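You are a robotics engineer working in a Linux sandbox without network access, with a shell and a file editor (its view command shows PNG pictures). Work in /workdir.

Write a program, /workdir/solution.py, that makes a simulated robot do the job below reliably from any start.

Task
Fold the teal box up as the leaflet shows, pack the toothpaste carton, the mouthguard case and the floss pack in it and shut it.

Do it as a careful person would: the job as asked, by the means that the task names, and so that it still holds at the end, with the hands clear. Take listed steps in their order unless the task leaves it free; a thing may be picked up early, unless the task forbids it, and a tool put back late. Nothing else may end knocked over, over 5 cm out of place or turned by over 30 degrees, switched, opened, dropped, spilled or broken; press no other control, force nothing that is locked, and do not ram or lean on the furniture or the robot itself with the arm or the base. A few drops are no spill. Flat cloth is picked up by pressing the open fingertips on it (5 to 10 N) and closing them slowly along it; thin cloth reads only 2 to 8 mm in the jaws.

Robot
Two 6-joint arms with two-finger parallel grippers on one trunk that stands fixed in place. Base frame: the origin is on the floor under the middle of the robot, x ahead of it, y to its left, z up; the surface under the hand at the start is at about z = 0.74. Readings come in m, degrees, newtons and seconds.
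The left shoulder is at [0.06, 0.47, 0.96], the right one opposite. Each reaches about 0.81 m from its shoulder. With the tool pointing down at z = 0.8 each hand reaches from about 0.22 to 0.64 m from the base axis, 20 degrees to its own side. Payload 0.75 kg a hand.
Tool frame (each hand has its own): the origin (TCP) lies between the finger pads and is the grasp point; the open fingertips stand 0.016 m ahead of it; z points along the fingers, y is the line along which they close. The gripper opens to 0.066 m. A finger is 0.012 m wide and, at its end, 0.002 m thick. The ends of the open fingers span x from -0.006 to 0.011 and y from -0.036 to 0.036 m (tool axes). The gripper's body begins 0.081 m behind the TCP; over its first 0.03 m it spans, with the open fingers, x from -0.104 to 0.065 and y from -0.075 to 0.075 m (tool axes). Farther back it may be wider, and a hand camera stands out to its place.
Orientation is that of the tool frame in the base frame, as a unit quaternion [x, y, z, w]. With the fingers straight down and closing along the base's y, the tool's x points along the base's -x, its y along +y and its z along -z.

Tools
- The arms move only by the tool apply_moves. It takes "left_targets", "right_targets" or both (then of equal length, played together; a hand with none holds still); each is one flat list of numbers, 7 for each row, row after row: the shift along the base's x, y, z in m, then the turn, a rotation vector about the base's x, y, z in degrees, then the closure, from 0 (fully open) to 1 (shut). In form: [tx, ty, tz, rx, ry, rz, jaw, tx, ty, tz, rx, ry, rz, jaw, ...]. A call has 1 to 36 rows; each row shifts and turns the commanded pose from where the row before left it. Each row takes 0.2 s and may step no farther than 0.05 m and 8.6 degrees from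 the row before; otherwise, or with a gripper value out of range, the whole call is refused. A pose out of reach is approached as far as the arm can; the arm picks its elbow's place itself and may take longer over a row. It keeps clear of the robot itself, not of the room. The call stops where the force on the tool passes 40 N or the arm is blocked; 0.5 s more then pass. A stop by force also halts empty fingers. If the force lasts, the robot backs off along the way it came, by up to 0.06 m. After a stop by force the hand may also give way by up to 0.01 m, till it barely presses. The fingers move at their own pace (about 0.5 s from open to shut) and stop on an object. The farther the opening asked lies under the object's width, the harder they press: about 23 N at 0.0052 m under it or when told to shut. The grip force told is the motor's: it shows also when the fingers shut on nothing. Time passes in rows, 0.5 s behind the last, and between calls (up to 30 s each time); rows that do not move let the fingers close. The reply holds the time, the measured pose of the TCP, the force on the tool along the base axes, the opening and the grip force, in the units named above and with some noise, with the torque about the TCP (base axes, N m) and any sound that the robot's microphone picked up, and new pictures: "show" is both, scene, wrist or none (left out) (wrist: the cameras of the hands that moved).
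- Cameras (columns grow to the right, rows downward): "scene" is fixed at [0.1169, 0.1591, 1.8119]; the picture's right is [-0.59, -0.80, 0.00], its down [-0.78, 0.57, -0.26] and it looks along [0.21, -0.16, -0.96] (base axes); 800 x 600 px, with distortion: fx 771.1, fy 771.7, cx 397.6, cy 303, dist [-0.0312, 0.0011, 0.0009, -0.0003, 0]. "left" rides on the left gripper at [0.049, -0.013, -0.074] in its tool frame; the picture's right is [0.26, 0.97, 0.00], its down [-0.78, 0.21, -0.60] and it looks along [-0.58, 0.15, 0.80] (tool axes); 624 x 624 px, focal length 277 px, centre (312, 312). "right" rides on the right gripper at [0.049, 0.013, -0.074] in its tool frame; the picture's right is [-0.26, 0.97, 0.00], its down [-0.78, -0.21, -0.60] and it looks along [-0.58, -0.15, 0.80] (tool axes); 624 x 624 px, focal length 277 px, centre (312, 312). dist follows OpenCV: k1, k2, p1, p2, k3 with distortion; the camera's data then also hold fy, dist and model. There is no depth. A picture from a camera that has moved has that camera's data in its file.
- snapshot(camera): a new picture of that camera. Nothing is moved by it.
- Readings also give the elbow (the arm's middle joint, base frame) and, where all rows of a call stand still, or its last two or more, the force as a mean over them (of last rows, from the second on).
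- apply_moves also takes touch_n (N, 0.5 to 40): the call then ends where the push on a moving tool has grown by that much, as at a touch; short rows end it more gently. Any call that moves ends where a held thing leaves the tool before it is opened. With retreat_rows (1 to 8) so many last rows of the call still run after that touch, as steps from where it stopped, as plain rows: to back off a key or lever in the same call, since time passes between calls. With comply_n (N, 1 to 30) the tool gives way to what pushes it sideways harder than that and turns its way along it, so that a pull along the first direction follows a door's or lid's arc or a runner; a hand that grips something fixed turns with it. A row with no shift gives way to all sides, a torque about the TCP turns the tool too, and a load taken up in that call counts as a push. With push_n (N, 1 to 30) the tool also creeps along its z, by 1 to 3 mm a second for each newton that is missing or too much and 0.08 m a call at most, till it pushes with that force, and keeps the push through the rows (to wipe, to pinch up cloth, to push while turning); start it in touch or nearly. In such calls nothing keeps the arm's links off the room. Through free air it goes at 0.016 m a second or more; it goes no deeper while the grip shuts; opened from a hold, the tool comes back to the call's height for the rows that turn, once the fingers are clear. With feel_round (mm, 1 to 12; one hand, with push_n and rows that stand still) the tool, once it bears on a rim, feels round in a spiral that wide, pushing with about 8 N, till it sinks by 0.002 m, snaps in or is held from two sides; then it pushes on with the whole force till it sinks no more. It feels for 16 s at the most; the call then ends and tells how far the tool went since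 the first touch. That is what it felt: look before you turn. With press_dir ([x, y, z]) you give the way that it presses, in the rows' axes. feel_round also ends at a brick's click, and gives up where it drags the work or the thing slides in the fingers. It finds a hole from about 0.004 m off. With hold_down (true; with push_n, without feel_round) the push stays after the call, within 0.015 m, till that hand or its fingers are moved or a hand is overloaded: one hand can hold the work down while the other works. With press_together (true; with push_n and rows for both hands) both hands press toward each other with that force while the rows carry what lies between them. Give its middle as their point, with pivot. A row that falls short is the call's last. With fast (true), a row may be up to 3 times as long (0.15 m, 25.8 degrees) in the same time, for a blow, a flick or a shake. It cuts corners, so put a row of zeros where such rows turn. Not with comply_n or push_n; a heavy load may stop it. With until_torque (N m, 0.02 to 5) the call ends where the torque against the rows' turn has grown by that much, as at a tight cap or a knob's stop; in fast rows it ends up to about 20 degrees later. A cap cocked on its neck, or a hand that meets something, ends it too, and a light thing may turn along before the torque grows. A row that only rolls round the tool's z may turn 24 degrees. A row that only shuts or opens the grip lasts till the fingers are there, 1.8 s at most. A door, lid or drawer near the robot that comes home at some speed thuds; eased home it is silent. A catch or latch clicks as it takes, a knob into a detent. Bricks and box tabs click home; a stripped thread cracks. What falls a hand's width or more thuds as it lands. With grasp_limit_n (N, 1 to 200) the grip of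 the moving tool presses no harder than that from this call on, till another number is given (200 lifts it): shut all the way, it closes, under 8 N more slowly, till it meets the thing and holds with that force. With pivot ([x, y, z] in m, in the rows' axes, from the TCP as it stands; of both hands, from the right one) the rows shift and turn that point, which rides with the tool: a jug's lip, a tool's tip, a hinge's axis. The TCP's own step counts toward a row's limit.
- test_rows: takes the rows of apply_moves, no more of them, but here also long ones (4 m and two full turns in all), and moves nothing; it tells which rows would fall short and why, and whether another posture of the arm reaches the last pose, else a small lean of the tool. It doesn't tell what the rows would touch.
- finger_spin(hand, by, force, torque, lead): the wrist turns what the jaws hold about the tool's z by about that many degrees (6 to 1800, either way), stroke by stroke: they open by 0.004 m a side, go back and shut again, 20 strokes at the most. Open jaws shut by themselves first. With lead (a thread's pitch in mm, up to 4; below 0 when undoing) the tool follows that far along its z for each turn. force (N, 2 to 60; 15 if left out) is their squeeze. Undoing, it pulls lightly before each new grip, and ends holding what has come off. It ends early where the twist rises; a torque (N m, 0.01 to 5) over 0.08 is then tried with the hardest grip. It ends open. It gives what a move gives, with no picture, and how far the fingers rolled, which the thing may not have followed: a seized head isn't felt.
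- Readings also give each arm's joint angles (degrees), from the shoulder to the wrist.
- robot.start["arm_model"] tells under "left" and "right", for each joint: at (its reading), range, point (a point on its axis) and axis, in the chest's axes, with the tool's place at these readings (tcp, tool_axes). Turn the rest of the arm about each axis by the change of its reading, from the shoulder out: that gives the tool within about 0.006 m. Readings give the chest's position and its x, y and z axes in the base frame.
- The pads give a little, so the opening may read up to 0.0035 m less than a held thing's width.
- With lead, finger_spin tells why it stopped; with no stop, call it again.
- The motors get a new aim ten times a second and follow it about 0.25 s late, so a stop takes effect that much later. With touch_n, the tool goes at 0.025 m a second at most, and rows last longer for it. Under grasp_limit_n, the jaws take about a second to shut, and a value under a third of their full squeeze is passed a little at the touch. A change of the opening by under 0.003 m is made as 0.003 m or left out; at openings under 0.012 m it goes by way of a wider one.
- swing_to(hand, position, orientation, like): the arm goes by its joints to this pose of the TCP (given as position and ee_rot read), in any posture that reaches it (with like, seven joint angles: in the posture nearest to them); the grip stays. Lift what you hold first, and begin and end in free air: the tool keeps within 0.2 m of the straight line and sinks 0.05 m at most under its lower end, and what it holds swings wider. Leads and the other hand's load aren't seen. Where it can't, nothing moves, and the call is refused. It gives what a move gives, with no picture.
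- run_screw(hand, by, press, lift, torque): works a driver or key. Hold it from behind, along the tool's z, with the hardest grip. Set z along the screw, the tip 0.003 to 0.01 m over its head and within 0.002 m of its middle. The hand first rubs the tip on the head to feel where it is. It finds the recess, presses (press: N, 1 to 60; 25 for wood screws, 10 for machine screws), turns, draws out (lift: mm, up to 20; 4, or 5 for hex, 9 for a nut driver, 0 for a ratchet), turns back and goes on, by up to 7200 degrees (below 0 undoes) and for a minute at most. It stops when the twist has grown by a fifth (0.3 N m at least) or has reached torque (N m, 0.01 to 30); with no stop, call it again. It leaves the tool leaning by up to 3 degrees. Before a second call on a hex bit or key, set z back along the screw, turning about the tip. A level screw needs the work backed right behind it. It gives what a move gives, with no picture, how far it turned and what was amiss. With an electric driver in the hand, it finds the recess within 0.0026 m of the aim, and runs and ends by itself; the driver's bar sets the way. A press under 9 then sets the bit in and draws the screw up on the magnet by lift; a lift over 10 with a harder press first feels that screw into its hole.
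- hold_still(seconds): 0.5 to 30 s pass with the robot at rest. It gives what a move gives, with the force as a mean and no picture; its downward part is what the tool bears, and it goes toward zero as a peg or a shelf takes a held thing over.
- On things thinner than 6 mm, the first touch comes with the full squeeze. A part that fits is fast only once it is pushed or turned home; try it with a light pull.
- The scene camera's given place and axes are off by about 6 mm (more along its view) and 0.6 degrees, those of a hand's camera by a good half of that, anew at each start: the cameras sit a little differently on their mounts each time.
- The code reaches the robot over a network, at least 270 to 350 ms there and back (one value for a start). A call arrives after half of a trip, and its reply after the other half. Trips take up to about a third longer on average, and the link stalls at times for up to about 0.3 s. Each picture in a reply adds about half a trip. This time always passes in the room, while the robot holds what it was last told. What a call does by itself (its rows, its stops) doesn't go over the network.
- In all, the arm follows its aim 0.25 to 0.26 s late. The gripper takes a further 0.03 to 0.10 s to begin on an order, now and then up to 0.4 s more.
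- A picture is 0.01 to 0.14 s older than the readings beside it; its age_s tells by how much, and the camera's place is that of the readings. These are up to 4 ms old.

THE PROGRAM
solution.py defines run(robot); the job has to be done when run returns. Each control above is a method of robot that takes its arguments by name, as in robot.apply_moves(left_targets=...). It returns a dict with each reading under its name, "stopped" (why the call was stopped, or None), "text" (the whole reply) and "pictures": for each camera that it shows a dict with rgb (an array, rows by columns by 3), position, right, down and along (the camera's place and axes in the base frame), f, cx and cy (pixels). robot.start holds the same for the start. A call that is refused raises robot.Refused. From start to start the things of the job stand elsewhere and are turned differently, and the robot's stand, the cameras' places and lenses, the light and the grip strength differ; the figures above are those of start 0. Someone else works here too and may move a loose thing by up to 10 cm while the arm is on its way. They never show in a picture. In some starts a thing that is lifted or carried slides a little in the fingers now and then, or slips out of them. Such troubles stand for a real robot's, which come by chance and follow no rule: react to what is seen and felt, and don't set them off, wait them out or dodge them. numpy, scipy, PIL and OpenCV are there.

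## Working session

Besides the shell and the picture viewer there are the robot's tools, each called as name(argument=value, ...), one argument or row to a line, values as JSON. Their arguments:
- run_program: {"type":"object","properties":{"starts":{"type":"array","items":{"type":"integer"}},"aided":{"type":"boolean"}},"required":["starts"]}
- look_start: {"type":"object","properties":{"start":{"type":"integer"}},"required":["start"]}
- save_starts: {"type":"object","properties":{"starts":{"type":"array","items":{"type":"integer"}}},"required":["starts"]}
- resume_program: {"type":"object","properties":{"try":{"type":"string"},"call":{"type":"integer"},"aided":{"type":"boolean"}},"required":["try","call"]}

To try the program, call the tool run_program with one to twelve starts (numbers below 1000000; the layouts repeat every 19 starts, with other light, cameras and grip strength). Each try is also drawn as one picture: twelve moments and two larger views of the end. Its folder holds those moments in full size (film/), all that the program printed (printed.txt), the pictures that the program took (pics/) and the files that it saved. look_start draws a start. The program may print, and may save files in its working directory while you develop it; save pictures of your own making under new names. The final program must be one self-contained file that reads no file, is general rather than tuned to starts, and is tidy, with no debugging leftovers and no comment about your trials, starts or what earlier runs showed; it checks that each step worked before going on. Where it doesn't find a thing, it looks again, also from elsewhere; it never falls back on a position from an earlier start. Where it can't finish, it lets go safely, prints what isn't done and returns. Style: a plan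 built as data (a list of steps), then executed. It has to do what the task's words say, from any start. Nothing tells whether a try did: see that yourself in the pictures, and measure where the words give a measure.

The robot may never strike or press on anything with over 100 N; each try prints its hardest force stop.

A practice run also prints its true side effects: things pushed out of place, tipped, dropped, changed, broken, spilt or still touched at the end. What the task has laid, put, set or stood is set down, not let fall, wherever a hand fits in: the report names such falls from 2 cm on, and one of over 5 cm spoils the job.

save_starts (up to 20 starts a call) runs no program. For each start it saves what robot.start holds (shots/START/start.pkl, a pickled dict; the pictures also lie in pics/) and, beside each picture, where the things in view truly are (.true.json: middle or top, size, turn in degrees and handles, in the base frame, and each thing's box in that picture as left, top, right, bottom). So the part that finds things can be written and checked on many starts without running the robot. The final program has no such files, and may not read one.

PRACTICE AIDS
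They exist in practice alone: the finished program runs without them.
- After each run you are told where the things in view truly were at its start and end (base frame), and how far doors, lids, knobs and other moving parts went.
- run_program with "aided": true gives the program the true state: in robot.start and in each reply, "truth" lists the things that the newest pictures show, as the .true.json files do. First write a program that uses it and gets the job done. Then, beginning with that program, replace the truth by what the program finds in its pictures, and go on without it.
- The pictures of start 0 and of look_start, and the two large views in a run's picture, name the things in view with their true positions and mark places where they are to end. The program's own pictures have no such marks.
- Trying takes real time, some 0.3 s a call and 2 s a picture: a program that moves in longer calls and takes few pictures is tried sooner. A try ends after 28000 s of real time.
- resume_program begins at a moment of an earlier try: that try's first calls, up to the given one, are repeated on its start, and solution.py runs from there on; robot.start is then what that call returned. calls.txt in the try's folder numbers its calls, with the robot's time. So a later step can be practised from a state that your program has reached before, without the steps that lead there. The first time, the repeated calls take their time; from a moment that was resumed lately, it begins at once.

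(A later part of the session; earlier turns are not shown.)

```bash
cd /workdir && sed -n 260,500p src/e_steps.py; cat src/f_plan.py
```

```text
    rig.move(step=12, pressing=True, **{hand: [way(angle) for angle in np.linspace(start, goal, 20)]})
    rig.wait(2)
    rig.move(step=12, pressing=True, **{hand: [way(angle) for angle in np.linspace(goal, 90, 8)]})
    rig.grip(hand, 24)
    rig.move(step=20, **{hand: [way(90, 45)]})
    note(rig, "let go")
    tracker.expect(PANELS[name][0], 84, 4)
    tracker.may_have_slid(5)


def fold_ears(rig, end, goal, bend):
    hand, holder, point = ("right", "left", (0, 200)) if end == "front" else ("left", "right", (0, -165))
    names = [f"{side} {end} ear" for side in ("far", "near")]
    for attempt in range(3):
        for name in names:
            if rig.tracker.doubt(name) > 8:
                measure(rig, name, -10, 130)
        todo = [name for name in names if rig.tracker.angle(name) < goal]
        if not todo:
            return
        hold_down(rig, holder, point, axes(lean(0, 20 * np.sign(point[1])), EY))
        for name in todo:
            turn_ear(rig, hand, name, bend + 5 * attempt)
        let_up(rig, holder)
    raise Trouble(f"the {end} ears do not stay in")


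INNER_WALL = Flap("inner wall", "right", (0, -136.4), (0, -1), 50.3, -1, heel=11)


def lift_inner_wall(rig):
    folder = Folder(rig, INNER_WALL)
    folder.sight()
    folder.raise_edge(20, 42)
    rig.park("right")


def astride_front(rig, y, z, gap, slant):
    """The right hand at the front wall, its inner fingertip at y and z."""
    across = np.array([0, cos(slant), sin(slant)])
    return rig.box()(np.array([ROLL_X, y, z]) - across * gap / 2, axes(lean(0, -slant), across), gap)


def roll_front_wall(rig):
    hold_down(rig, "left", (0, 42), axes(lean(0, 40), EY), 14)
    rig.travel(right=astride_front(rig, -205, 60, 0, 45))
    rig.look("right")
    rig.move(step=12, right=[astride_front(rig, -205, 7, 0, 45)])
    arm = rig.arms["right"]
    rig.grip("right", 0, 15)
    rig.tracker.expect("front wall", 50, 12)
    for place in ROLL:
        way = astride_front(rig, *place)
        rig.lead("right", way, 6)
        note(rig, f"{place} w={arm.width:.0f}/{arm.squeeze:.0f} lag={(1000*(way.position-arm.here().position)[1:]).round()} P={arm.push[1:].round()} F={arm.force.round()}")
    rig.move(step=15, left=[rig.arms["left"].here(), rig.box()((0, 100, 75), axes(lean(0, 40), EY))])
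    rig.grip("right", 0)
    note(rig, f"squeezed w={arm.width:.1f} f={arm.squeeze}")
    rig.grip("right", 12)
    for name, angle in (("front wall", 90), ("wall top", 57), ("inner wall", 120), ("near side", 88), ("far side", 88),
                        ("near front ear", 90), ("far front ear", 90)):
        rig.tracker.expect(name, angle, 2)
    rig.tracker.may_have_slid(5)


def click_tabs(rig):
    """Press on the top of the rolled wall while the right hand lines its tabs up with their slots."""
    def way(z, press=0, y=-70.5):
        return rig.box()((-62, y, z), axes(lean(-20, 15), EX), 0, -press * EZ)

    def press_down():
        rig.move(pressing=True, left=[way(56, 13)])
        rig.bear("left")

    clicks = rig.clicks
    rig.travel(left=way(120, y=30))
    for z in (110, 78):
        rig.move(step=20, left=[way(z)])
        rig.look("left")
    rig.move(step=6, left=[way(64)])
    rig.press(left=way(59, 6))
    press_down()
    for squeeze in (14, 8, 20, 14):
        note(rig, f"pressed {rig.arms['left'].push} {rig.arms['left'].force}".replace("pressed", "bore"))
        if rig.clicks > clicks:
            break
        rig.move(pressing=True, left=[way(57, 5)])
        rig.grip("right", 0, squeeze)
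        note(rig, f"squeezed {rig.arms['right'].width:.1f}")
        press_down()
        rig.grip("right", 13)
        rig.bear("left")
        rig.wait(1)
    let_up(rig, "left")
    rig.move(left=[way(120, y=30)])
    rig.grip("right", 50)
    rig.move(step=20, right=[astride_front(rig, -48, 75, 50, 0)])
    if rig.clicks == clicks:
        raise Trouble("the tabs do not click in")
    for name in NAMES[1:3] + ["near front ear", "far front ear", "front wall", "wall top", "inner wall"]:
        rig.tracker.expect(name, 90, 0.7)
    rig.tracker.may_have_slid(8)


def lock_front_wall(rig):
    if rig.tracker.angle("wall top") < 80:
        try:
            roll_front_wall(rig)
            click_tabs(rig)
        except Trouble:
            rig.tracker.expect("front wall", 50, 12)
            raise
    find_box(rig)


FLAP = Flap("flap", "left", (0, 273.1), (0, 1), 45.5, 1)
FAR_WING = Flap("far wing", "left", (82.2, 198), (1, 0), 45.2, 1)
NEAR_WING = Flap("near wing", "left", (-82.2, 198), (-1, 0), 45.2, -1)


def on_lid(rig, name, point, back, lid, flap=55):
    """Where a point of the lid, a wing or the flap is in the box's axes at these angles of their creases."""
    x = rig.tracker.x.copy()
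    x[[2 + NAMES.index(crease) for crease in ("back wall", "lid", "flap")]] = back, lid, flap
    return rig.box().local(apply(rig.tracker.frames(x)[NAMES.index(name)], np.divide(point, 1000)))


def raise_back_wall(rig):
    """Lift the lid by a wing until the back wall stands."""
    def way(back, lid, up=0, opening=None):
        point = on_lid(rig, "near wing", (-110, 189, 0), back, lid)
        return rig.box()(point + up * EZ, axes(lean(0, 8 - 0.46 * (back + lid)), -EX), opening)

    hold_down(rig, "right", (50, 5), axes(lean(0, -20), EY))
    rig.travel(left=way(0, 0, 75, 40))
    rig.look("left")
    rig.move(step=20, left=[way(0, 0, 32)])
    rig.look("left")
    rig.move(step=15, pressing=True, left=[way(0, 0)])
    rig.grip("left", 0, 12)
    if not 1.2 < rig.arms["left"].width < 6:
        raise Trouble("the wing is not between the fingers")
    for angles in ((15, 3), (35, 6), (55, 6), (68, 6), (78, 5), (60, 4), (42, 2)):
        rig.move(step=15, pressing=True, left=[way(*angles)], options={"show": "both"})
        note(rig, f"{angles} w={rig.arms['left'].width:.1f}")
    rig.grip("left", 24)
    note(rig, "opened")
    here = rig.arms["left"].here()
    rig.move(step=20, left=[Way(here.position - 0.06 * here.rotation[:, 2], here.rotation)])
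    let_up(rig, "right")
    rig.tracker.expect("back wall", 38, 12)
    rig.tracker.expect("lid", 0, 12)
    rig.tracker.expect("back wall", measure(rig, "back wall", 0, 70), 9)


def shut_lid(rig):
    left = rig.arms["left"]

    def on_top(back, lid, reach, slant, press=0):
        point = on_lid(rig, "lid", (0, 129.6 + reach, -2), back, lid)
        return rig.box()(point, axes(lean(0, slant), EY), 0, -press * EZ)

    def astride(lid, gap, slant, push=0):
        across = np.array([0, -cos(slant), sin(slant)])
        point = on_lid(rig, "lid", (0, 129.6 + 45, -1.5), 90, lid) - across * gap / 2
        return rig.box()(point, axes(lean(0, slant), EY), gap, -push * EY)

    def pin(z, press=0, y=-72):
        return rig.box()((0, y, z + 1.8), axes(lean(0, -47), EY), 0, -press * EZ)

    def tuck(lid, flap):
        return rig.box()(on_lid(rig, "flap", (0, 273.1 + 29, -3.5), 90, lid, flap), axes(lean(0, -45), EY), 0)

    def push(**ways):
        rig.move(step=10, degrees=5, pressing=True, options={"show": "both"}, **{hand: [way] for hand, way in ways.items()})
        lags = [(way.position - rig.arms[hand].here().position) * 1000 for hand, way in ways.items()]
        note(rig, f"lag={np.round(lags).tolist()}")
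        if np.linalg.norm(lags, axis=1).max() > 16:
            raise Trouble("the lid jams")

    rig.travel(right=pin(100))
    rig.look("right")
    rig.move(step=15, right=[pin(64)])
    rig.press(right=pin(56, 12))
    start = on_top(20, 0, 122, 52)
    rig.travel(left=Way(start.position + [0, 0.07, 0.02], start.rotation, 0))
    rig.move(left=[start])
    for place in ((45, 8, 122, 52), (62, 18, 122, 50), (75, 16, 70, 50), (85, 16, 35, 50), (93, 20, 30, 48), (93, 32, 35, 45),
                  (93, 45, 42, 42), (92, 54, 45, 35)):
        push(left=on_top(*place))
    for place in ((55, 63, 34), (55, 63, 47), (55, 55, 47, 3)):
        push(left=astride(*place))
    rig.move(pressing=True, right=[pin(55, 22)])
    rig.wait(1)
    note(rig, "wall")
    backstop = rig.box().local(left.here().position)[1]
    rig.move(step=15, right=[pin(56), pin(64, y=-80), pin(90, y=-130), pin(150, y=-130), tuck(55, 10)], options={"show": "both"})
    for lid, flap in ((55, 45), (57, 65), (60, 82), (63, 95), (66, 102), (69, 104), (73, 104), (77, 104)):
        rig.tracker.x[:2] += rig.box().frame[:2, 1] * (rig.box().local(left.here().position)[1] - backstop) / 1000
        push(right=tuck(lid, flap))
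    push(left=astride(77, 52, 30))
    rig.move(step=10, right=[pin(72, y=-90), pin(110, y=-110)], options={"show": "both"})
    note(rig, "away")
    for place in ((90, 68, 125, -30), (89, 84, 125, -25), (89, 91, 125, -20), (89, 92, 125, -20, 8)):
        push(right=on_top(*place))
    here = left.here()
    rig.move(step=15, left=[Way(here.position + [0, 0.03, 0.04], here.rotation)])
    let_up(rig, "right")
    for _ in range(4):
        rig.picture("right")
        note(rig, "up")
        rig.wait(10)
    rig.park(*HANDS)
    rig.look("scene")
    note(rig, "end")


ROLL_X = 50
ROLL = [(-174, 8, 0, 45), (-160, 22, 0, 45), (-148, 45, 0, 45), (-125, 68, 0, 45), (-100, 80, 0, 45), (-100, 80, 48, 45),
        (-72, 82, 48, 45), (-47, 76, 48, 45), (-35, 58, 51, 25), (-30, 42, 52, 8), (-31, 32, 50, 0), (-37, 22, 44, 0), (-46, 14, 34, 0), (-58, 14, 20, 0)]


def back_off(rig):
    """Take the load off the hands, loosen their hold and draw them back."""
    for hand, arm in rig.arms.items():
        here = arm.here()
        if here.position[2] < TABLE + 0.11:
            try:
                rig.move(**{hand: [here]})
                rig.grip(hand, min(OPEN, arm.width + 35) if arm.width > 1.5 else 0)
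                rig.move(step=12, **{hand: [Way(here.position - 0.07 * here.rotation[:, 2], here.rotation)]})
            except Trouble:
                arm.settle()
    rig.tracker.may_have_slid(15)


# ---------------------------------------------------------------- the plan

# What is to be done, where the box has to lie for it (x, y, yaw), the step and its arguments.
PLAN = [
    ("find the blank", None, get_ready),
    ("clear the toothpaste carton away", None, set_aside, TOOTHPASTE),
    ("clear the mouthguard case away", None, set_aside, MOUTHGUARD),
    ("clear the floss pack away", None, set_aside, FLOSS),
    ("fold the far side up", (0.345, 0.13, 0), fold_up, FAR_SIDE, 74, 28),
    ("fold the near side up", (0.405, 0.13, 8), fold_up, NEAR_SIDE, 74, 28),
    ("fold the back ears in", (0.355, 0.045, 0), fold_ears, "back", 84, 168),
    ("fold the front ears in", (0.345, -0.015, 0), fold_ears, "front", 72, 152),
    ("lift the edge of the front wall", None, lift_inner_wall),
    ("roll the front wall over the ears and click it in", None, lock_front_wall),
    ("crease the lid's flap", (0.345, -0.04, 0), fold_up, FLAP, 40),
    ("crease the far wing", (0.345, -0.04, 0), fold_up, FAR_WING, 85, 30),
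    ("crease the near wing", (0.405, -0.04, 0), fold_up, NEAR_WING, 85, 30),
    ("raise the back wall", (0.335, -0.02, 0), raise_back_wall),
    ("pack the toothpaste carton", None, pack, TOOTHPASTE),
    ("pack the mouthguard case", None, pack, MOUTHGUARD),
    ("pack the floss pack", None, pack, FLOSS),
    ("shut the lid", None, shut_lid),
]
ATTEMPTS = 4


def carry_out(rig, place, step, *arguments):
    """Try a step until its own checks pass. Returns what went wrong last, or None."""
    for rig.attempt in range(ATTEMPTS):
        try:
            if rig.attempt:
                find_box(rig)
            if place:
                slide_box(rig, place)
            return step(rig, *arguments)
        except (Trouble, rig.robot.Refused) as trouble:
            reason = str(trouble)
            note_trouble(rig, trouble)
            back_off(rig)
    return reason


def run(robot):
    rig = Rig(robot)
    for done, (words, *step) in enumerate(PLAN):
        if reason := carry_out(rig, *step):
            print(f"Could not {words}: {reason}.")
            print("Not done:", "; ".join(words for words, *_ in PLAN[done:]) + ".")
            return
    print("The box is folded, packed and shut.")
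```

```bash
cd /workdir && cat src/c_track.py
```

```text
# ---------------------------------------------------------------- seeing

class Picture:
    def __init__(self, camera, data):
        self.camera, self.data, self.rgb = camera, data, data["rgb"]
        self.focal = np.array([data["f"], data.get("fy", data["f"])])
        self.centre = np.array([data["cx"], data["cy"]]) - 0.5
        given = np.column_stack([data["right"], data["down"], data["along"]])
        self.frame = placed(Rotation.from_matrix(given).as_matrix(), data["position"])
        smooth = cv2.GaussianBlur(self.rgb.astype(np.float32), (0, 0), 0.7)
        r, g, b = np.moveaxis(smooth, 2, 0)
        self.brightness = smooth.max(2)
        self.chroma = (g + b) / 2 - r
        strength = (np.minimum(g, b) - r) / (g + r + 20)
        self.teal = (np.clip((strength - 0.08) / 0.1, 0, 1) * (b < 1.3 * g) * (g < 1.5 * b)).astype(np.float32)
        dark = ((self.brightness < 62) & (self.teal < 0.5)).astype(np.uint8)
        dark = cv2.dilate(cv2.morphologyEx(dark, cv2.MORPH_OPEN, np.ones((7, 7))), np.ones((7, 7)))
        self.clear = 1 - dark.astype(np.float32)

    def project(self, frame, points):
        local = (points - frame[:3, 3]) @ frame[:3, :3]
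        x, y = np.moveaxis(local[..., :2] / np.maximum(local[..., 2:], 1e-3), -1, 0)
        k1, k2, p1, p2, k3 = self.data.get("dist", np.zeros(5))
        r = np.minimum(x * x + y * y, 2)
        gain = 1 + r * (k1 + r * (k2 + r * k3))
        bent = [x * gain + 2 * p1 * x * y + p2 * (r + 2 * x * x), y * gain + p1 * (r + 2 * y * y) + 2 * p2 * x * y]
        return np.stack(bent, -1) * self.focal + self.centre


def sample(image, pixels, order=1):
    return map_coordinates(image, np.moveaxis(pixels[..., ::-1], -1, 0), order=order)


def profiles(pixels, normals, span):
    """Offsets up to span, and the pixels along each normal in half steps, 3 px farther both ways."""
    steps = np.arange(-span - 3, span + 3.01, 0.5)
    return steps[6:-6], pixels[:, None] + normals[:, None] * steps[:, None]


def best_offsets(offsets, strength):
    """Where each row of edge strengths peaks, to a fraction of a pixel, and how high."""
    row = np.arange(len(strength))
    peak = np.argmax(strength * np.exp(-0.5 * (offsets / offsets[-1]) ** 2), 1)
    before, at, after = (strength[row, np.clip(peak + k, 0, len(offsets) - 1)] for k in (-1, 0, 1))
    return offsets[peak] + 0.5 * np.clip((before - after) / (2 * (before - 2 * at + after) - 1e-6), -0.5, 0.5), at


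def fit_mount(picture, width):
    """The hand camera's frame in the tool, found from the outline of the fingers."""
    points, along = [], []
    for s in (1, -1):
        for back in np.arange(2, 30, 1.5):
            points += [[8.72 + 0.207 * back, s * (width / 2 + 2.5 + 0.414 * back), 16 - back],
                       [-0.96 - 0.35 * back, s * (width / 2 + 0.094 * back), 16 - back]]
            along += [[0.207 * s, 0.414, -s], [0.35 * s, -0.094, s]]
        for x in np.linspace(0.5, 7.3, 10):
            points.append([x, s * width / 2, 16])
            along.append([s, 0, 0])
    points, along = np.array(points) / 1000, np.array(along)
    prior, change = np.repeat([0.003, 0.3], 3), np.zeros(6)

    def seen(at, change):
        return picture.project(nudged(MOUNT[picture.camera], change), at)

    for span in (24, 16, 10, 5, 3):
        pixels = seen(points, change)
        normals = unit(seen(points + along * 1e-4, change) - pixels)[:, ::-1] * [1, -1]
        offsets, line = profiles(pixels, normals, span)
        grey = sample(picture.brightness, line)
        found, strength = best_offsets(offsets, np.where(grey[:, :-12] < 70, grey[:, 8:-4] - grey[:, 4:-8], 0))
        edges = pixels + normals * found[:, None]
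        for _ in range(4):
            miss = np.sum((seen(points, change) - edges) * normals, 1)
            slope = np.column_stack([np.sum((seen(points, change + step) - edges) * normals, 1) - miss
                                     for step in np.diag(prior) / 100]) * 100
            weight = (strength > 15) / (1 + (5 * miss / span) ** 2)
            change -= prior * np.linalg.solve(slope.T @ (slope * weight[:, None]) + np.eye(6),
                                              slope.T @ (weight * miss) + change / prior)
    return nudged(MOUNT[picture.camera], change), np.mean((strength > 15) & (np.abs(miss) < 0.7))


POSE, ANGLES, SCENE = slice(0, 3), slice(3, 17), slice(35, 41)
JOINTS = {"left": slice(17, 23), "right": slice(26, 32)}
SHIFT = {"left": slice(23, 26), "right": slice(32, 35)}
HAND_BALLS = [((0, 0, -0.14), 0.06), ((-0.095, 0, -0.115), 0.05), ((0.045, 0, -0.09), 0.04),
              ((0, 0.045, -0.09), 0.045), ((0, -0.045, -0.09), 0.045), ((0, 0, -0.035), 0.03)]
JOINT_DOUBT = np.array([1.0, 1.5, 1.5, 2.0, 2.0, 2.0])


class Tracker:
    """A Kalman filter over the box's pose and creases and the errors of both arms and the scene camera."""

    def __init__(self):
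        arm = [*JOINT_DOUBT, 0.003, 0.003, 0.003]
        self.x = np.zeros(41)
        self.cov = np.diag(np.r_[0.02, 0.02, 5, np.full(14, 0.5), arm, arm, np.repeat([0.006, 0.6], 3)] ** 2)
        self.joints, self.width, self.mount = {}, dict.fromkeys(HANDS, OPEN), dict(MOUNT)
        self.random = np.random.default_rng(0)

    def angle(self, name):
        return self.x[2 + NAMES.index(name)]

    def doubt(self, name):
        i = 2 + NAMES.index(name)
        return np.sqrt(self.cov[i, i])

    def expect(self, name, angle, doubt):
        i = 2 + NAMES.index(name)
        self.cov[i], self.cov[:, i] = 0, 0
        self.x[i], self.cov[i, i] = angle, doubt ** 2

    def may_have_slid(self, millimetres):
        self.cov[POSE, POSE] += np.diag([millimetres / 1000, millimetres / 1000, millimetres / 3]) ** 2

    def arm_moved(self, hand, joints):
        travel = np.abs(joints - self.joints.get(hand, joints))
        self.cov[JOINTS[hand], JOINTS[hand]] += np.diag(0.005 * travel)
        self.cov[SHIFT[hand], SHIFT[hand]] += np.eye(3) * 1e-8 * travel.sum()
        self.joints[hand] = joints

    def frames(self, x=None):
        x = self.x if x is None else x
        return panel_frames(x[POSE], x[ANGLES])

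    def tool(self, hand, joints=None, x=None):
        """The tool's true frame at these joint readings."""
        x = self.x if x is None else x
        tool = forward(hand, (self.joints[hand] if joints is None else joints) + x[JOINTS[hand]])[0]
        return placed(tool[:3, :3], tool[:3, 3] + x[SHIFT[hand]])

    def camera(self, picture, x=None):
        x = self.x if x is None else x
        if picture.camera == "scene":
            return nudged(picture.frame, x[SCENE])
        return self.tool(picture.camera, x=x) @ self.mount[picture.camera]

    def hidden(self, picture, eye, points):
        """Which points the robot's own arms or base plate hide."""
        rays = points - eye
        hidden = (picture.camera == "scene") & (eye[0] + rays[:, 0] * (0.84 - eye[2]) / rays[:, 2] < 0.185)
        for hand in HANDS:
            links = forward(hand, self.joints[hand] + self.x[JOINTS[hand]])[2][[0, 2, 3]]
            balls = [(c, 0.055) for a, b in zip(links, links[1:]) for c in np.linspace(a, b, 8)]
            balls += [(apply(self.tool(hand), c), radius) for c, radius in HAND_BALLS]
            if hand == picture.camera:
                knuckles = [(0.017, side * (self.width[hand] / 2000 + 0.014), -0.043) for side in (1, -1)]
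                balls = [(c, 0.017) for c in apply(self.tool(hand), knuckles)]
            for centre, radius in balls:
                nearest = np.clip(rays @ (centre - eye) / np.sum(rays * rays, 1), 0, 1)
                hidden |= np.linalg.norm(eye + rays * nearest[:, None] - centre, axis=1) < radius
        return hidden

    def edges(self, picture, x, probe=1.5, ignore=()):
        """The rim points at which teal should end: panel, point, pixel, outward normal and m per pixel."""
        frames, camera = self.frames(x), self.camera(picture, x)
        eye = camera[:3, 3]
        points = np.einsum("nij,nj->ni", frames[RIM_PANEL, :3, :3], RIM_POINT) + frames[RIM_PANEL, :3, 3]
        along = np.einsum("nij,nj->ni", frames[RIM_PANEL, :3, :3], RIM_ALONG)
        pixels, depth = picture.project(camera, points), (points - eye) @ camera[:3, 2]
        keep = np.flatnonzero((depth > 0.02) & (sample(picture.clear, pixels) > 0.5) & ~np.isin(RIM_PANEL, ignore))
        keep = keep[~self.hidden(picture, eye, points[keep])]
        keep = keep[cast_rays(frames, eye, points[keep])[0] > 1 - 0.0005 / depth[keep]]
        points, pixels, along = points[keep], pixels[keep], along[keep]
        tangents = picture.project(camera, points + along * 1e-4) - pixels
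        normals = unit(tangents)[:, ::-1] * [1, -1]
        across = unit(np.cross(along, points - eye))
        rate = np.sum((picture.project(camera, points + across * 1e-4) - pixels) * normals, 1) / 1e-4
        across /= np.where(np.abs(rate) < 1, 1, rate)[:, None]
        ahead, behind = (cast_rays(frames, eye, points + s * probe * across)[1] for s in (1, -1))
        out = np.where(behind, 1, -1)[:, None]
        lit = np.cross(along, frames[RIM_PANEL[keep], :3, 2])[:, 2] > 0.3
        beyond, within = (cast_rays(frames, eye, points + px * out * across)[1] for px in (2.5 * probe, -4))
        use = (ahead != behind) & within & (lit | ~beyond)
        return RIM_PANEL[keep][use], points[use], pixels[use], (normals * out)[use], (across * out)[use]

    def slopes(self, picture, x, panels, points, across):
        """How many pixels each edge point moves outward for a change of each state."""
        frames, pull = self.frames(x), across / np.sum(across * across, 1, keepdims=True)

        def about(axis, pivot):
            return np.radians(np.sum(pull * np.cross(axis, points - pivot), 1))

        slopes = np.zeros((len(points), 41))
        slopes[:, POSE] = np.column_stack([pull[:, :2], about(EZ, frames[0, :3, 3])])
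        for i in range(1, len(NAMES)):
            slopes[:, 2 + i] = CARRIED_BY[panels, i] * about(frames[i, :3, :3] @ CREASE_AXIS[i],
                                                            apply(frames[i], CREASE_POINT[i]))
        hand = picture.camera
        if hand == "scene":
            eye = self.camera(picture, x)[:3, 3]
            slopes[:, SCENE] = -np.column_stack([pull, *(about(axis, eye) for axis in np.eye(3))])
        else:
            _, joint_axes, pivots = forward(hand, self.joints[hand] + x[JOINTS[hand]])
            slopes[:, JOINTS[hand]] = -np.column_stack(list(map(about, joint_axes, pivots + x[SHIFT[hand]])))
            slopes[:, SHIFT[hand]] = -pull
        return slopes

    @staticmethod
    def find_edges(picture, pixels, normals, span):
        """How far outward of each pixel the teal ends, and whether it does so within span."""
        offsets, line = profiles(pixels, normals, span)
        chroma, teal, clear = (sample(image, line) for image in (picture.chroma, picture.teal, picture.clear))
        faded = (teal[:, 9:-3] < 0.5) | (np.minimum(chroma[:, 7:-5], chroma[:, 9:-3]) < 0.55 * chroma[:, 2:-10])
        ends = (teal[:, 2:-10] > 0.7) & faded & (clear[:, 8:-4] > 0.9)
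        found, strength = best_offsets(offsets, (chroma[:, 4:-8] - chroma[:, 8:-4]) * ends)
        return found, strength > 6

    def align_roughly(self, picture, x, ignore):
        """A random search within the present doubt for the state that covers the teal best."""
        root = np.linalg.cholesky(self.cov + 1e-12 * np.eye(41))
        mean, spread = np.linalg.solve(root, x - self.x), np.eye(41) * 1.3
        for blur in (10, 6, 3):
            x = self.x + root @ mean
            panels, points, pixels, normals, across = (a[::2] for a in self.edges(picture, x, 4, ignore))
            if len(panels) < 10:
                break
            slopes = self.slopes(picture, x, panels, points, across) @ root
            basis = np.linalg.svd(slopes, full_matrices=False)[2][:8]
            cover = cv2.GaussianBlur((picture.teal - 0.5) * picture.clear, (0, 0), blur / 2)
            step, doubt = np.zeros(len(basis)), basis @ spread @ basis.T
            for _ in range(4):
                trials = np.vstack([step, self.random.multivariate_normal(step, doubt, 400)])
                moved = pixels + (trials @ (slopes @ basis.T).T)[..., None] * normals
                score = (sample(cover, moved - blur * normals, 0) - sample(cover, moved + blur * normals, 0)).sum(1)
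                best = trials[np.argsort(np.sum((mean + trials @ basis) ** 2, 1) - 2 * score)[:30]]
                step, doubt = best.mean(0), np.cov(best.T) + 0.15 * doubt
            mean, spread = mean + step @ basis, spread * 0.3
        return self.x + root @ mean

    def align(self, picture, x, spans, ignore=()):
        """Fit the edges; returns the state and its covariance."""
        cov = self.cov
        for span in spans:
            panels, points, pixels, normals, across = self.edges(picture, x, ignore=ignore)
            found, ok = self.find_edges(picture, pixels, normals, span)
            slopes = self.slopes(picture, x, panels, points, across)
            wanted = found + slopes @ (x - self.x)
            for _ in range(4):
                miss = wanted - slopes @ (x - self.x)
                weight = ok / (1 + (4 * miss / span) ** 2) / (1.5 + span / 4) ** 2
                cov = np.linalg.solve(np.eye(41) + self.cov @ slopes.T @ (slopes * weight[:, None]), self.cov)
                x = self.x + cov @ slopes.T @ (weight * wanted)
        return x, (cov + cov.T) / 2

    def agreement(self, picture, x, span=2):
        """For each panel, how many of its edge points were found and how many were expected."""
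        panels, _, pixels, normals, _ = self.edges(picture, x)
        ok = self.find_edges(picture, pixels, normals, span)[1]
        return np.bincount(panels, ok, len(NAMES)), np.bincount(panels, minlength=len(NAMES))

    def scan(self, picture, name, angles):
        """How well the picture agrees with each of these angles of a crease."""
        x, scores = self.x.copy(), []
        for x[2 + NAMES.index(name)] in angles:
            found, expected = self.agreement(picture, x)
            scores.append(np.sum(found - 0.5 * expected))
        return np.array(scores)

    def search(self, picture, turns):
        """Look for the box all over the table, turned by any of these angles from its last known yaw."""
        camera, cell = self.camera(picture), 0.004
        eye, pose = camera[:3, 3], self.x[POSE].copy()
        grid = np.stack(np.meshgrid(np.arange(-0.3, 1.1, cell), np.arange(-0.9, 0.9, cell)), -1)
        ground = np.concatenate([grid, np.full_like(grid[..., :1], TABLE)], -1)
        view = sample((picture.teal - 0.5) * picture.clear, picture.project(camera, ground))
        view[self.hidden(picture, eye, ground.reshape(-1, 3)).reshape(view.shape)] = 0
        shape = np.zeros((181, 181), np.uint8)
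        for frame, name in zip(self.frames(), NAMES):
            rays = apply(frame, [(x / 1000, y / 1000, 0) for x, y in PANELS[name][3]]) - eye
            shadow = eye[:2] + rays[:, :2] * (TABLE - eye[2]) / rays[:, 2:]
            cv2.fillConvexPoly(shape, np.int32(np.round((shadow - pose[:2]) / cell + 90)), 1)
        pattern = 2 * shape.astype(np.float32) - cv2.dilate(shape, np.ones((11, 11)))
        matches = []
        for angle in turns:
            turned = cv2.warpAffine(pattern, cv2.getRotationMatrix2D((90, 90), -float(angle), 1), (181, 181))
            _, score, _, (column, row) = cv2.minMaxLoc(cv2.matchTemplate(view, turned, cv2.TM_CCORR))
            matches.append((score, *grid[row + 90, column + 90], wrap(pose[2] + angle)))
        self.x[POSE] = max(matches)[1:]
        self.cov[POSE], self.cov[:, POSE] = 0, 0
        self.may_have_slid(10)

    def update(self, picture):
        """Take a picture in. Returns the share of the expected edges that it shows; a poor fit is dropped.

        Panels whose angle is in much doubt are left out."""
        unsure = [i for i in range(1, len(NAMES)) if self.doubt(NAMES[i]) > 8]
        ignore = CARRIED_BY[:, unsure].any(1)
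        x = self.align_roughly(picture, self.x, np.flatnonzero(ignore))
        x, cov = self.align(picture, x, (10, 6, 4, 3, 2), np.flatnonzero(ignore))
        found, expected = (counts[~ignore].sum() for counts in self.agreement(picture, x))
        share = found / max(expected, 40)
        if share >= 0.6:
            self.x, self.cov = x, cov
        return share
```

```bash
cd /workdir && cat src/e_things.py; cat dev/build.py; ls dev; cat dev/s.sh dev/st.sh dev/pic.py
```

```text
# ---------------------------------------------------------------- the things to pack

HAND_CORNERS = np.vstack([cuboid((-35, 35), (-75, 0, 75), (-111, -78)), cuboid((-125, -30), (-25, 25), (-150, -85)),
                          cuboid((30, 67), (-28, 28), (-105, -72)), cuboid((-15, 30), (-58, 58), (-43,))])
LOOKOUTS = [(0.33, -0.3), (0.46, -0.33), (0.33, -0.08), (0.44, -0.14)]
SIDINGS = [(0.53, -0.39, 90), (0.42, -0.44, 0), (0.3, -0.33, 90), (0.52, -0.51, 0), (0.54, -0.3, 0)]


def sight(rig, camera, thing):
    """Look for a thing with one camera, and note its place if it shows."""
    rig.look(camera)
    pose = Finder(rig.seen, rig.tracker.camera(rig.seen), thing).find(rig.places.get(thing.name))
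    if pose is not None:
        rig.places[thing.name] = pose
    note_thing(rig, camera, thing, pose)
    return pose is not None


def locate(rig, thing):
    """Find a thing from above or, failing that, with the right hand's camera."""
    rig.park(*HANDS)
    if sight(rig, "scene", thing):
        return
    last_seen = [np.clip(rig.places[thing.name][:2], (0.3, -0.5), (0.46, -0.12))] if thing.name in rig.places else []
    for x, y in last_seen + LOOKOUTS:
        rig.travel(right=Way(np.array([x, y, TABLE + 0.2]), DOWN, OPEN))
        if sight(rig, "right", thing):
            return
    raise Trouble(f"the {thing.name} is not in sight")


def grasp(pose, leaning, up=0, opening=None, back=0):
    """The fingertips on both sides of a thing whose pose is (x, y, heading), the hand leaning along and across it."""
    along = lean(-leaning[0], leaning[1])
    height = 7 + 22 * abs(sin(leaning[1])) + up
    return Spot(*pose)(height * EZ + back * along / along[2], axes(along, EY), opening)


def strain(arm, way):
    """How near a way brings the joints to their ends, and the hand to the table, the robot or what stands behind."""
    joints = arm.posture(way)
    x, _, z = apply(forward(arm.hand, joints)[0], HAND_CORNERS).T
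    behind = max(0.51, way.position[0] + 0.05)
    room = 1000 * np.min([z - TABLE - 0.015, x - 0.135, np.maximum(x - 0.18, z - 0.833),
                          (behind - x) * cos(31) + (z - TABLE) * sin(31)])
    play = np.r_[joints - JOINT_LOW, JOINT_HIGH - joints, joints[4] - 15, joints[2] - 40].min()
    return 6 * max(0, 14 - room) + 12 * max(0, 5 - play) + max(0, abs(joints[5]) - 100)


def choose_grasp(rig, thing, goals):
    """The easiest leaning of the hand, its turn against the thing, and its place and heading at one of the goals."""
    arm, pose, choices = rig.arms["right"], rig.places[thing.name], []
    variety = np.random.default_rng(rig.attempt)
    for leaning in ((along, across) for along in range(-14, 43, 7) for across in (0, -6, 6, -12, 12, -20, 20)):
        takes = [(turned, max(strain(arm, grasp(pose + EZ * turned, leaning, up)) for up in (0, 40)))
                 for turned in range(0, 360, 90 if thing.size[0] < OPEN - 10 else 180)]
        puts = [(goal + EZ * turned, 8 * rank + strain(arm, grasp(goal + EZ * turned, leaning)))
                for rank, goal in enumerate(goals) for turned in (0, 180)]
        cost = abs(leaning[0]) + abs(leaning[1]) * (1 + thing.size[1] / 25) + variety.uniform(0, 40 * rig.attempt)
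        choices += [(cost + take[1] + put[1] + swing / 30, leaning, take[0], put[0]) for take in takes for put in puts
                    if (swing := abs(wrap(put[0][2] - pose[2] - take[0]))) < 135]
    return min(choices, key=lambda choice: choice[0])[1:]


def carry(rig, thing, goals, height):
    """Pick a thing up and set it down at one of the goals (x, y, heading), passing so high over the table."""
    arm, top = rig.arms["right"], thing.size[2] + 3
    for _ in range(2):
        leaning, take, end = choose_grasp(rig, thing, goals())
        rig.travel(right=grasp(rig.places[thing.name] + EZ * take, leaning, top, OPEN, 115 - top))
        if not sight(rig, "right", thing):
            raise Trouble(f"the {thing.name} is not where it was")
    pose, width = rig.places[thing.name], thing.size[take % 180 == 0]
    note(rig, f"grasp {thing.name} {leaning} {take} {end}")
    for back in (35, 0):
        rig.move(step=15, right=[grasp(pose + EZ * take, leaning, top, min(OPEN, width + 20), back)])
        if not sight(rig, "right", thing) or np.abs(wrap(rig.places[thing.name] - pose) * [50, 50, 0.07]).max() > 1:
            raise Trouble(f"the {thing.name} has moved")
        pose = rig.places[thing.name]
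    rig.move(step=12, right=[grasp(pose + EZ * take, leaning, up) for up in (top, 0)])
    rig.grip("right", 0, 8)
    note(rig, f"holds {arm.width:.1f} {arm.squeeze}")
    if not 0.7 * width < arm.width < width + 6:
        raise Trouble(f"the {thing.name} is not between the fingers")
    floor = 3 * (height > 50)
    rig.move(step=20, degrees=6, holding=True, right=[grasp(pose + EZ * take, leaning, height), grasp(end, leaning, height)])
    if arm.width < 0.7 * width:
        raise Trouble(f"the {thing.name} has slipped out")
    rig.move(step=10, holding=True, right=[grasp(end, leaning, floor - 1)])
    note(rig, f"down {arm.width:.1f} {arm.squeeze} lag {(grasp(end, leaning, floor - 1).position - arm.here().position) * 1000}")
    rig.grip("right", min(OPEN, arm.width + 10))
    rig.move(step=15, right=[grasp(end, leaning, 62), grasp(end, leaning, 85, OPEN)])
    rig.places[thing.name] = end - EZ * take
    if not sight(rig, "right", thing):
        raise Trouble(f"the {thing.name} is not where it was put")


def is_aside(thing, pose):
    x, y, _ = thing.footprint(pose).T
    return np.all((0.24 < x) & (x < 0.59) & (y < np.where((0.335 < x) & (x < 0.475), -0.385, -0.26)))


def set_aside(rig, thing, height=40):
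    """Move a thing out of the way of the blank and the hands, to where it is easy to take."""
    for other in THINGS:
        if other is thing or other.name not in rig.places:
            locate(rig, other)
    if is_aside(thing, rig.places[thing.name]):
        return
    others = np.vstack([[*other.footprint(rig.places[other.name]), rig.places[other.name]]
                        for other in THINGS if other is not thing])[:, :2]
    free = [siding for siding in np.array(SIDINGS) if is_aside(thing, siding) and
            np.linalg.norm(others[:, None] - [*thing.footprint(siding)[:, :2], siding[:2]], axis=2).min() > 0.035]
    if not free:
        raise Trouble(f"there is no room to put the {thing.name} aside")
    note(rig, f"free {len(free)}")
    carry(rig, thing, lambda: free, height)


def place_in_box(rig, thing):
    box = rig.box()
    return np.array([*box((*thing.place[:2], 0), DOWN).position[:2], box.pose[2] + thing.place[2]])


def is_packed(rig, thing):
    x, y, _ = rig.box().local(thing.footprint(rig.places[thing.name])).T
    astray = np.linalg.norm((rig.places[thing.name] - place_in_box(rig, thing))[:2])
    return astray < 0.012 and np.abs(x).max() < 78 and -60 < y.min() and y.max() < 73


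def pack(rig, thing):
    find_box(rig)
    locate(rig, thing)
    if not is_packed(rig, thing):
        leaning = choose_grasp(rig, thing, [place_in_box(rig, thing)])[0]
        if max(map(abs, leaning)) > 14:
            set_aside(rig, thing, 72)
        carry(rig, thing, lambda: [place_in_box(rig, thing)], 72)
    if not is_packed(rig, thing):
        raise Trouble(f"the {thing.name} is not in its place in the box")
"""build.py [--from RUN STEP [AS]] [--last N] [--watch]"""
import sys,glob,pickle,zlib,base64
a=sys.argv[1:]; src=''.join(open(f).read() for f in sorted(glob.glob('/workdir/src/?_*.py')))
res=None
if '--from' in a:
    i=a.index('--from'); d=sorted(glob.glob(f'/workdir/runs/{a[i+1]}*'))[0]; k=int(a[i+2]); calls,st=pickle.load(open(d+'/marks.pkl','rb'))[k]
    if len(a)>i+3 and a[i+3].isdigit(): k=int(a[i+3])
    res=base64.b64encode(zlib.compress(pickle.dumps((k,calls,st)))).decode(); print('resume',d.split('/')[-1],'call',calls)
last=int(a[a.index('--last')+1]) if '--last' in a else None
open('/workdir/solution.py','w').write(src+f'\nRESUME={res!r}\nLAST={last}\nWATCH={"--watch" in a}\nTRIES={1 if "--once" in a else 3}\n'+open('/workdir/dev/harness.py').read())
an.py
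arm.py
base0.py
build.py
c.py
cal1.py
cal2.py
cal3.py
cal4.py
cal_004_start17.pkl
cl.py
dry.py
f.py
fing.py
fing2.py
fit0.py
fr.py
fr2.py
harness.py
it0.py
it1.py
it2.py
it3.py
it4.py
kin.py
lg.py
lib0.py
m.sh
model.py
mont.py
n.sh
ov.py
p1.py
p2.py
p3.py
p4.py
p5.py
p6.py
p7.py
p8.py
p9.py
pic.py
rect0.py
s.sh
sc1.py
sc2.py
st.sh
stiff.py
sub.py
t1.py
t2.py
t3.py
t4.py
t5.py
tk.py
top.py
w1.py
#!/bin/bash
# s.sh run : troubles and last step of each start
for d in /workdir/runs/$1*; do echo "## $(basename $d) $(grep '^==' $d/notes.txt | tail -1 | cut -c1-60) $(tail -1 $d/notes.txt | cut -c1-${E:-60})"
awk '/^==/{s=$2} /TROUBLE|Error|thud/{print "  s" s, $0}' $d/notes.txt | sed -E "s/stopped in row ([0-9]+) \((l|r)[a-z]* hand\): the force[^[]*/FORCE \2\1 /; s/TROUBLE //; s/'//g; s/ +/ /g" | cut -c1-${W:-130}; done
#!/bin/bash
# st.sh run step : the notes of one step
sed -n "/^== $2 /,/^== $(($2+1)) /p" /workdir/runs/$1*/notes.txt | sed -E 's/\[ *0\.[0-9]+ +-?0\.[0-9]+ +-?[0-9]+\. +0\. +\]//; s/ +/ /g; s/\[ /[/g' | grep -v -E "${X:-^$}" | cut -c1-${W:-120}
"""pic.py cols height  run:call:cam[:l,t,r,b] ...  (cam l/r/s; run may be left out to repeat)"""
import sys,glob,pickle,cv2,numpy as np
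sys.path.insert(0,'/workdir/dev')
from mont import mont
import os
if os.path.exists('/workdir/v/a.png'): os.remove('/workdir/v/a.png')
logs={};ims=[];labs=[];run=None;crop={}
for a in sys.argv[3:]:
    p=a.split(':'); run=p[0] or run; cam={'l':'left','r':'right','s':'scene'}[p[2]]
    if run not in logs: logs[run]=pickle.load(open(sorted(glob.glob(f'/workdir/runs/{run}*'))[0]+'/log.pkl','rb'))
    if len(p)>3: crop[cam]=[int(v) for v in p[3].split(',')]
    for n in p[1].split(','):
        r=[e for e in logs[run] if str(e[0])==n][0][1]; im=r['pictures'][cam]['rgb'][...,::-1]
        if cam in crop: c=crop[cam]; im=im[c[1]:c[3],c[0]:c[2]]
        ims.append(im.copy()); labs.append(f'{run} {n}')
mont(ims,'/workdir/v/a.png',int(sys.argv[1]),int(sys.argv[2]),labs)
```

```bash
cd /workdir && cat dev/harness.py dev/lg.py dev/c.py dev/f.py dev/fr.py dev/sub.py; du -sh runs; df -h . | tail -1
```

```text
# ---- dev harness
import pickle, base64, copy, zlib, traceback
_notes=open('notes.txt','w')
_print=print
def print(*a): _print(*a,file=_notes,flush=True)
np.set_printoptions(precision=3, suppress=True, linewidth=200)
TRUE={'left side':'near side','right side':'far side','left front ear':'near front ear','right front ear':'far front ear','left back ear':'near back ear','right back ear':'far back ear','front wall':'front wall','wall top':'wall top','inner wall':'inner wall','back wall':'back wall','lid':'lid','left lid wing':'near wing','right lid wing':'far wing','lid flap':'flap'}
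SHORT=dict(zip(NAMES[1:],'ns fs nfe ffe nbe fbe front top inner back lid nw fw flap'.split()))
def truth_of(things):
    T={t['name']:t for t in things}
    ang={TRUE[n[9:]]:t['now'] for n,t in T.items() if n[9:] in TRUE}
    b=T.get('teal box')
    return (np.array([*b['centre'][:2],b['yaw'],b['tilt']]) if b else None),ang
def state_of(rig):
    return copy.deepcopy(dict(tracker=rig.tracker.__dict__,arms={h:{k:v for k,v in a.__dict__.items() if k!='tracker'} for h,a in rig.arms.items()},
        rest={k:v for k,v in rig.__dict__.items() if k not in('robot','tracker','arms','reply','log','marks','calls','seen','known')}))
def restore(rig,st):
    rig.tracker.__dict__.update(st['tracker']); rig.__dict__.update(st['rest'])
    for h,a in rig.arms.items(): a.__dict__.update(st['arms'][h])
_last={}
class DevRig(Rig):
    def __init__(s,robot):
        super().__init__(robot); s.log=[('start',robot.start,None)]; s.marks={}; s.calls=0; s.known={}
    def call(s,control,**a):
        before=state_of(s); r=super().call(control,**a); s.calls+=1; r['args']=(control,a); s.log.append((s.calls,r,before))
        txt=r['text']; s.known.update(truth_of(r.get('truth') or [])[1])
        if r.get('stopped'): print(s.calls,'STOP',r['stopped'][:150])
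        if 'out of reach' in txt: print(s.calls,'REACH',txt.split('out of reach')[1].split('\n')[0][35:])
        if r.get('heard'): print(s.calls,'HEARD',r['heard'])
        return r
    def move(s,*a,**k):
        if WATCH: k['options']={**(k.get('options') or {}),'show':'wrist'} if k.get('pressing') else k.get('options')
        ok=super().move(*a,**k)
        if k.get('pressing') and WATCH and getattr(s,'loud',True):
            for h in HANDS:
                if h in k:
                    arm=s.arms[h]; print(f'  {s.calls} {h[0]} err',(s.box().frame[:3,:3].T@(arm.here().position-arm.way_at(arm.goal).position)*1000).round(1),'F',arm.force.round().astype(int),f'w={arm.width:.1f} f={s.reply[h+"_finger_force"]}',s.tell())
        return ok
    def tell(s,est=False):
        r=s.reply
        p,a=truth_of(r.get('truth') or []); out=''; a=s.known
        if p is not None: out+=(f'd{((s.tracker.x[POSE]-p[:3])*[1000,1000,1]).round(1)}' if est else f'{p}')
        for n in NAMES[1:]:
            if n in a and (abs(a[n]-_last.get(n,0))>1.5 or est and abs(s.tracker.angle(n)-a[n])>4 and s.tracker.doubt(n)<8): out+=f' {SHORT[n]}={a[n]:.0f}'+(f'({s.tracker.angle(n):.0f})' if est and abs(s.tracker.angle(n)-a[n])>1.5 else '')
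        if not est: _last.update({n:v for n,v in a.items() if abs(v-_last.get(n,0))>1.5})
        return out
def note(rig,text): 'press' in text and not WATCH or print(' ',rig.calls,text,rig.tell())
def note_thing(rig,camera,thing,pose):
    t=[t for t in rig.reply.get('truth') or [] if t['name']==thing.name]
    if pose is None or not t: return print(' ',rig.calls,camera,thing.name[:5],None if pose is None else pose.round(3))
    t=t[0]; m=1 if thing.labelled else 2
    print(' ',rig.calls,camera,thing.name[:5],pose.round(3),'d',((pose[:2]-t['centre'][:2])*1000).round(),round(wrap(m*(pose[2]-t['yaw']))/m),*(['tilt',t['tilt']] if t['tilt'] else []))
ATTEMPTS=TRIES
def note_trouble(rig,e): print(' ',rig.calls,'TROUBLE',str(e)[:80],[t.name for t in traceback.extract_tb(e.__traceback__)][1:4],rig.tell())
_update=Tracker.update
def run(robot):
    rig=DevRig(robot); first=0
    def update(t,p):
        sh=_update(t,p); e=rig.tell(True)
        if WATCH or sh<0.85 or '(' in e: print(f'  {rig.calls} see {p.camera} {sh:.2f}',e)
        return sh
    Tracker.update=update
    if RESUME:
        first,rig.calls,st=pickle.loads(zlib.decompress(base64.b64decode(RESUME))); restore(rig,st)
        if 'left_position' in robot.start:
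            for a in rig.arms.values(): a.read(robot.start)
    try:
        for i,(words,*step) in list(enumerate(PLAN))[first:LAST]:
            rig.marks[i]=(rig.calls,state_of(rig)); print(f"== {i} {words} call {rig.calls} t={rig.reply.get('time_s')}")
            if carry_out(rig,*step): print('FAILED'); return
        rig.marks[i+1]=(rig.calls,state_of(rig)); print(f"== {i+1} END call {rig.calls}",rig.tracker.x[POSE])
    except Exception: traceback.print_exc(file=_notes,limit=-2); _notes.flush()
    finally:
        pickle.dump(rig.marks,open('marks.pkl','wb')); pickle.dump(rig.log,open('log.pkl','wb'))
import sys,glob,pickle,re,copy
for f in sorted(glob.glob('/workdir/src/?_*.py')): exec(open(f).read())
np.set_printoptions(precision=1,suppress=True,linewidth=200)
TRUE={'left side':'near side','right side':'far side','left front ear':'near front ear','right front ear':'far front ear','left back ear':'near back ear','right back ear':'far back ear','front wall':'front wall','wall top':'wall top','inner wall':'inner wall','back wall':'back wall','lid':'lid','left lid wing':'near wing','right lid wing':'far wing','lid flap':'flap'}
def runs(p): return sorted(glob.glob(f'/workdir/runs/{p}*'))
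def calls(d):
    """n, step, reply, state before, true angles so far, true box"""
    L=pickle.load(open(d+'/log.pkl','rb')); M=sorted((c,k) for k,(c,_) in pickle.load(open(d+'/marks.pkl','rb')).items()); known={}; box=None
    for n,r,st in L[1:]:
        for t in r.get('truth') or []:
            if t['name'][9:] in TRUE: known[TRUE[t['name'][9:]]]=t['now']
            if t['name']=='teal box': box=t
        yield n,max([k for c,k in M if c<n],default=-1),r,st,dict(known),box
def tracker(st):
    T=Tracker(); T.__dict__.update(copy.deepcopy(st['tracker'])); return T
"""c.py run first last [hand]: calls in brief"""
import sys,glob,pickle,numpy as np
np.set_printoptions(precision=3,suppress=True,linewidth=200)
L=pickle.load(open(sorted(glob.glob(f'/workdir/runs/{sys.argv[1]}*'))[0]+'/log.pkl','rb'))
for n,r,st in L[1:]:
    if int(sys.argv[2])<=n<=int(sys.argv[3]):
        c,a=r['args']
        for h in ('left','right'):
            if h+'_targets' in a:
                T=np.reshape(a[h+'_targets'],(-1,7))
                print(n,h[0],len(T),'rows p',np.array(r[h+'_position']),'q',np.round(np.delete(r[h+'_joint angles'],2)).astype(int),'F',np.round(r[h+'_contact_force']).astype(int),'w',round(r[h+'_grip_width']*1000,1),(r['stopped'] or '')[:45])
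                if len(sys.argv)>4: print((T*[1000,1000,1000,1,1,1,1]).round(1)[:int(sys.argv[4])])
"""f.py run first last hand: per call width, finger force, true angles"""
import sys,glob,pickle,numpy as np
np.set_printoptions(precision=1,suppress=True,linewidth=200)
L=pickle.load(open(sorted(glob.glob(f'/workdir/runs/{sys.argv[1]}*'))[0]+'/log.pkl','rb')); h=sys.argv[4]; want=sys.argv[5].split(',')
for n,r,st in L[1:]:
    if int(sys.argv[2])<=n<=int(sys.argv[3]) and h+'_grip_width' in r:
        T={t['name'][9:]:t.get('now') for t in r.get('truth') or []}
        print(n,f"w={r[h+'_grip_width']*1000:.1f} f={r[h+'_finger_force']}",'p',np.array(r[h+'_position'])*1000,'F',np.round(r[h+'_contact_force']),[T.get(k) for k in want])
"""fr.py run first last hand : reading, push, slack force, lag"""
import sys,glob,pickle
for f in sorted(glob.glob('/workdir/src/?_*.py')): exec(open(f).read())
np.set_printoptions(precision=0,suppress=True,linewidth=200)
L=pickle.load(open(sorted(glob.glob(f'/workdir/runs/{sys.argv[1]}*'))[0]+'/log.pkl','rb')); h=sys.argv[4]
for n,r,st in L[1:]:
    if int(sys.argv[2])<=n<=int(sys.argv[3]) and h+'_position' in r:
        a=st['arms'][h]; q=np.array(r[h+'_joint angles'])[[0,1,3,4,5,6]]*JOINT_SIGN[h]
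        tip=lambda q: apply(forward(h,q)[0],FINGERTIP)
        print(n,'F',np.array(r[h+'_contact_force']),'push',a['push'],'slack',(a['slack']/DEAD_BAND*9).round().astype(int),'lag',1000*(tip(a['goal'])-tip(q)),(a['goal']-q).round().astype(int)[3:],f"w={r[h+'_grip_width']*1000:.0f}",'STOP'*bool(r['stopped']))
def sub(path,*pairs):
    path='/workdir/'+path; s=open(path).read()
    for a,b in pairs:
        assert s.count(a)==1,(path,a,s.count(a))
        s=s.replace(a,b)
    open(path,'w').write(s)
def cut(path,a,b,new):
    path='/workdir/'+path; s=open(path).read(); assert s.count(a)==1,a
    i=s.index(a); j=s.index(b,i) if b else len(s); open(path,'w').write(s[:i]+new+s[j:])
6.0G	runs
/dev/vda        252G  7.5G   74G  10% /
```

```bash
cd /workdir && ls runs/052_start95/ runs/052_start95/film; W=160 dev/st.sh 052_start95 17; echo; W=160 dev/st.sh 052_start104 17
```

```text
runs/052_start95/:
calls.txt
film
film.png
log.pkl
marks.pkl
notes.txt
pics
printed.txt
solution.py

runs/052_start95/film:
00_0s.png
01_179s.png
02_682s.png
03_992s.png
04_1252s.png
05_1416s.png
06_1448s.png
07_1522s.png
08_1573s.png
09_1580s.png
10_1606s.png
11_1608s.png
== 17 shut the lid call 792 t=None
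 799 lag=[[1.0, -1.0, 2.0]] back=50 lid=2
 800 lag=[[1.0, -0.0, 1.0]] back=71 lid=5
 801 lag=[[1.0, -2.0, 3.0]] back=80
 802 lag=[[1.0, -2.0, 3.0]] back=88
 803 lag=[[-3.0, -3.0, 2.0]] back=90 lid=23
 804 lag=[[-3.0, -5.0, 6.0]] nbe=93 fbe=93 lid=35
 805 lag=[[-3.0, -3.0, 3.0]] lid=49
 806 lag=[[-3.0, -3.0, 2.0]] lid=55
 807 lag=[[-1.0, 0.0, -2.0]] lid=52
 808 lag=[[-1.0, 0.0, -1.0]] 
 809 lag=[[-0.0, -0.0, 0.0]] lid=54
 811 wall 
 813 lag=[[-2.0, -11.0, -24.0]] [0.348 -0.092 1. 59. ] nbe=90 fbe=90 top=49 inner=84 lid=39
 813 TROUBLE the lid jams ['shut_lid', 'push'] [0.348 -0.092 1. 59. ]
 818 see scene 0.00 d[-103.2 460.7 -54.4] ns=82(89) fs=81(91) ffe=86(90) nbe=79(89) fbe=80(91) front=52(89) top=52(90) inner=58(90) back=30(28) lid=0 flap=40(54
 818 see scene 0.49 d[13. -57. -9.4] ns=82(89) fs=81(91) ffe=86(90) nbe=79(89) fbe=80(91) front=52(89) top=52(90) inner=58(90) back=30(28) lid=0 flap=40(54)
 818 TROUBLE the box is not in sight ['find_box'] [0.447 -0.483 55. 30. ] ns=82 fs=81 ffe=86 nbe=79 fbe=80 front=52 top=52 inner=58 back=30 lid=0 flap=40
 819 see scene 0.49 d[13. -57. -9.4] ns=82(89) fs=81(91) nbe=79(89) fbe=80(91) front=52(89) top=52(90) inner=58(90) flap=40(54)
 819 see scene 0.49 d[37. -53. -9.4] ns=82(89) fs=81(91) nbe=79(89) fbe=80(91) front=52(89) top=52(90) inner=58(90) flap=40(54)
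 819 TROUBLE the box is not in sight ['find_box'] [0.447 -0.483 55. 30. ]
FAILED

== 17 shut the lid call 967 t=None
 969 see right 0.98 d[-0.6 -9.6 1.2] flap=54(59)
 975 lag=[[1.0, 3.0, -1.0]] back=54 lid=3
 976 lag=[[1.0, 2.0, -0.0]] back=75 lid=6
 977 lag=[[2.0, 1.0, 1.0]] back=87
 978 lag=[[-1.0, -1.0, 0.0]] back=90 lid=19
 979 lag=[[-1.0, -1.0, -0.0]] lid=38
 980 lag=[[-1.0, -2.0, 1.0]] lid=46
 981 lag=[[-1.0, 0.0, -1.0]] lid=54
 982 lag=[[0.0, 0.0, -1.0]] lid=59
 983 lag=[[-1.0, 6.0, -13.0]] back=83 lid=61
 984 lag=[[-4.0, 5.0, -21.0]] nbe=106 fbe=106 top=92 back=91 flap=58
 984 TROUBLE the lid jams ['shut_lid', 'push'] 
 992 see scene 0.00 d[-4.6 279.4 -18.8] nbe=87(89) fbe=104(89) top=86(90) inner=94(90) back=48(26) lid=28(0) flap=54(59)
 992 see scene 0.00 d[-265. 390. -18.8] nbe=87(89) fbe=104(89) top=86(90) inner=94(90) back=48(26) lid=28(0) flap=54(59)
 992 TROUBLE the box is not in sight ['find_box'] nbe=87 fbe=104 top=86 inner=94 back=48 lid=28 flap=54
 993 see scene 0.00 d[-265. 390. -18.8] fbe=104(89) flap=54(59)
 993 see scene 0.26 d[35. -186. -12.8] fbe=104(89) flap=54(59)
 993 TROUBLE the box is not in sight ['find_box'] 
FAILED
```

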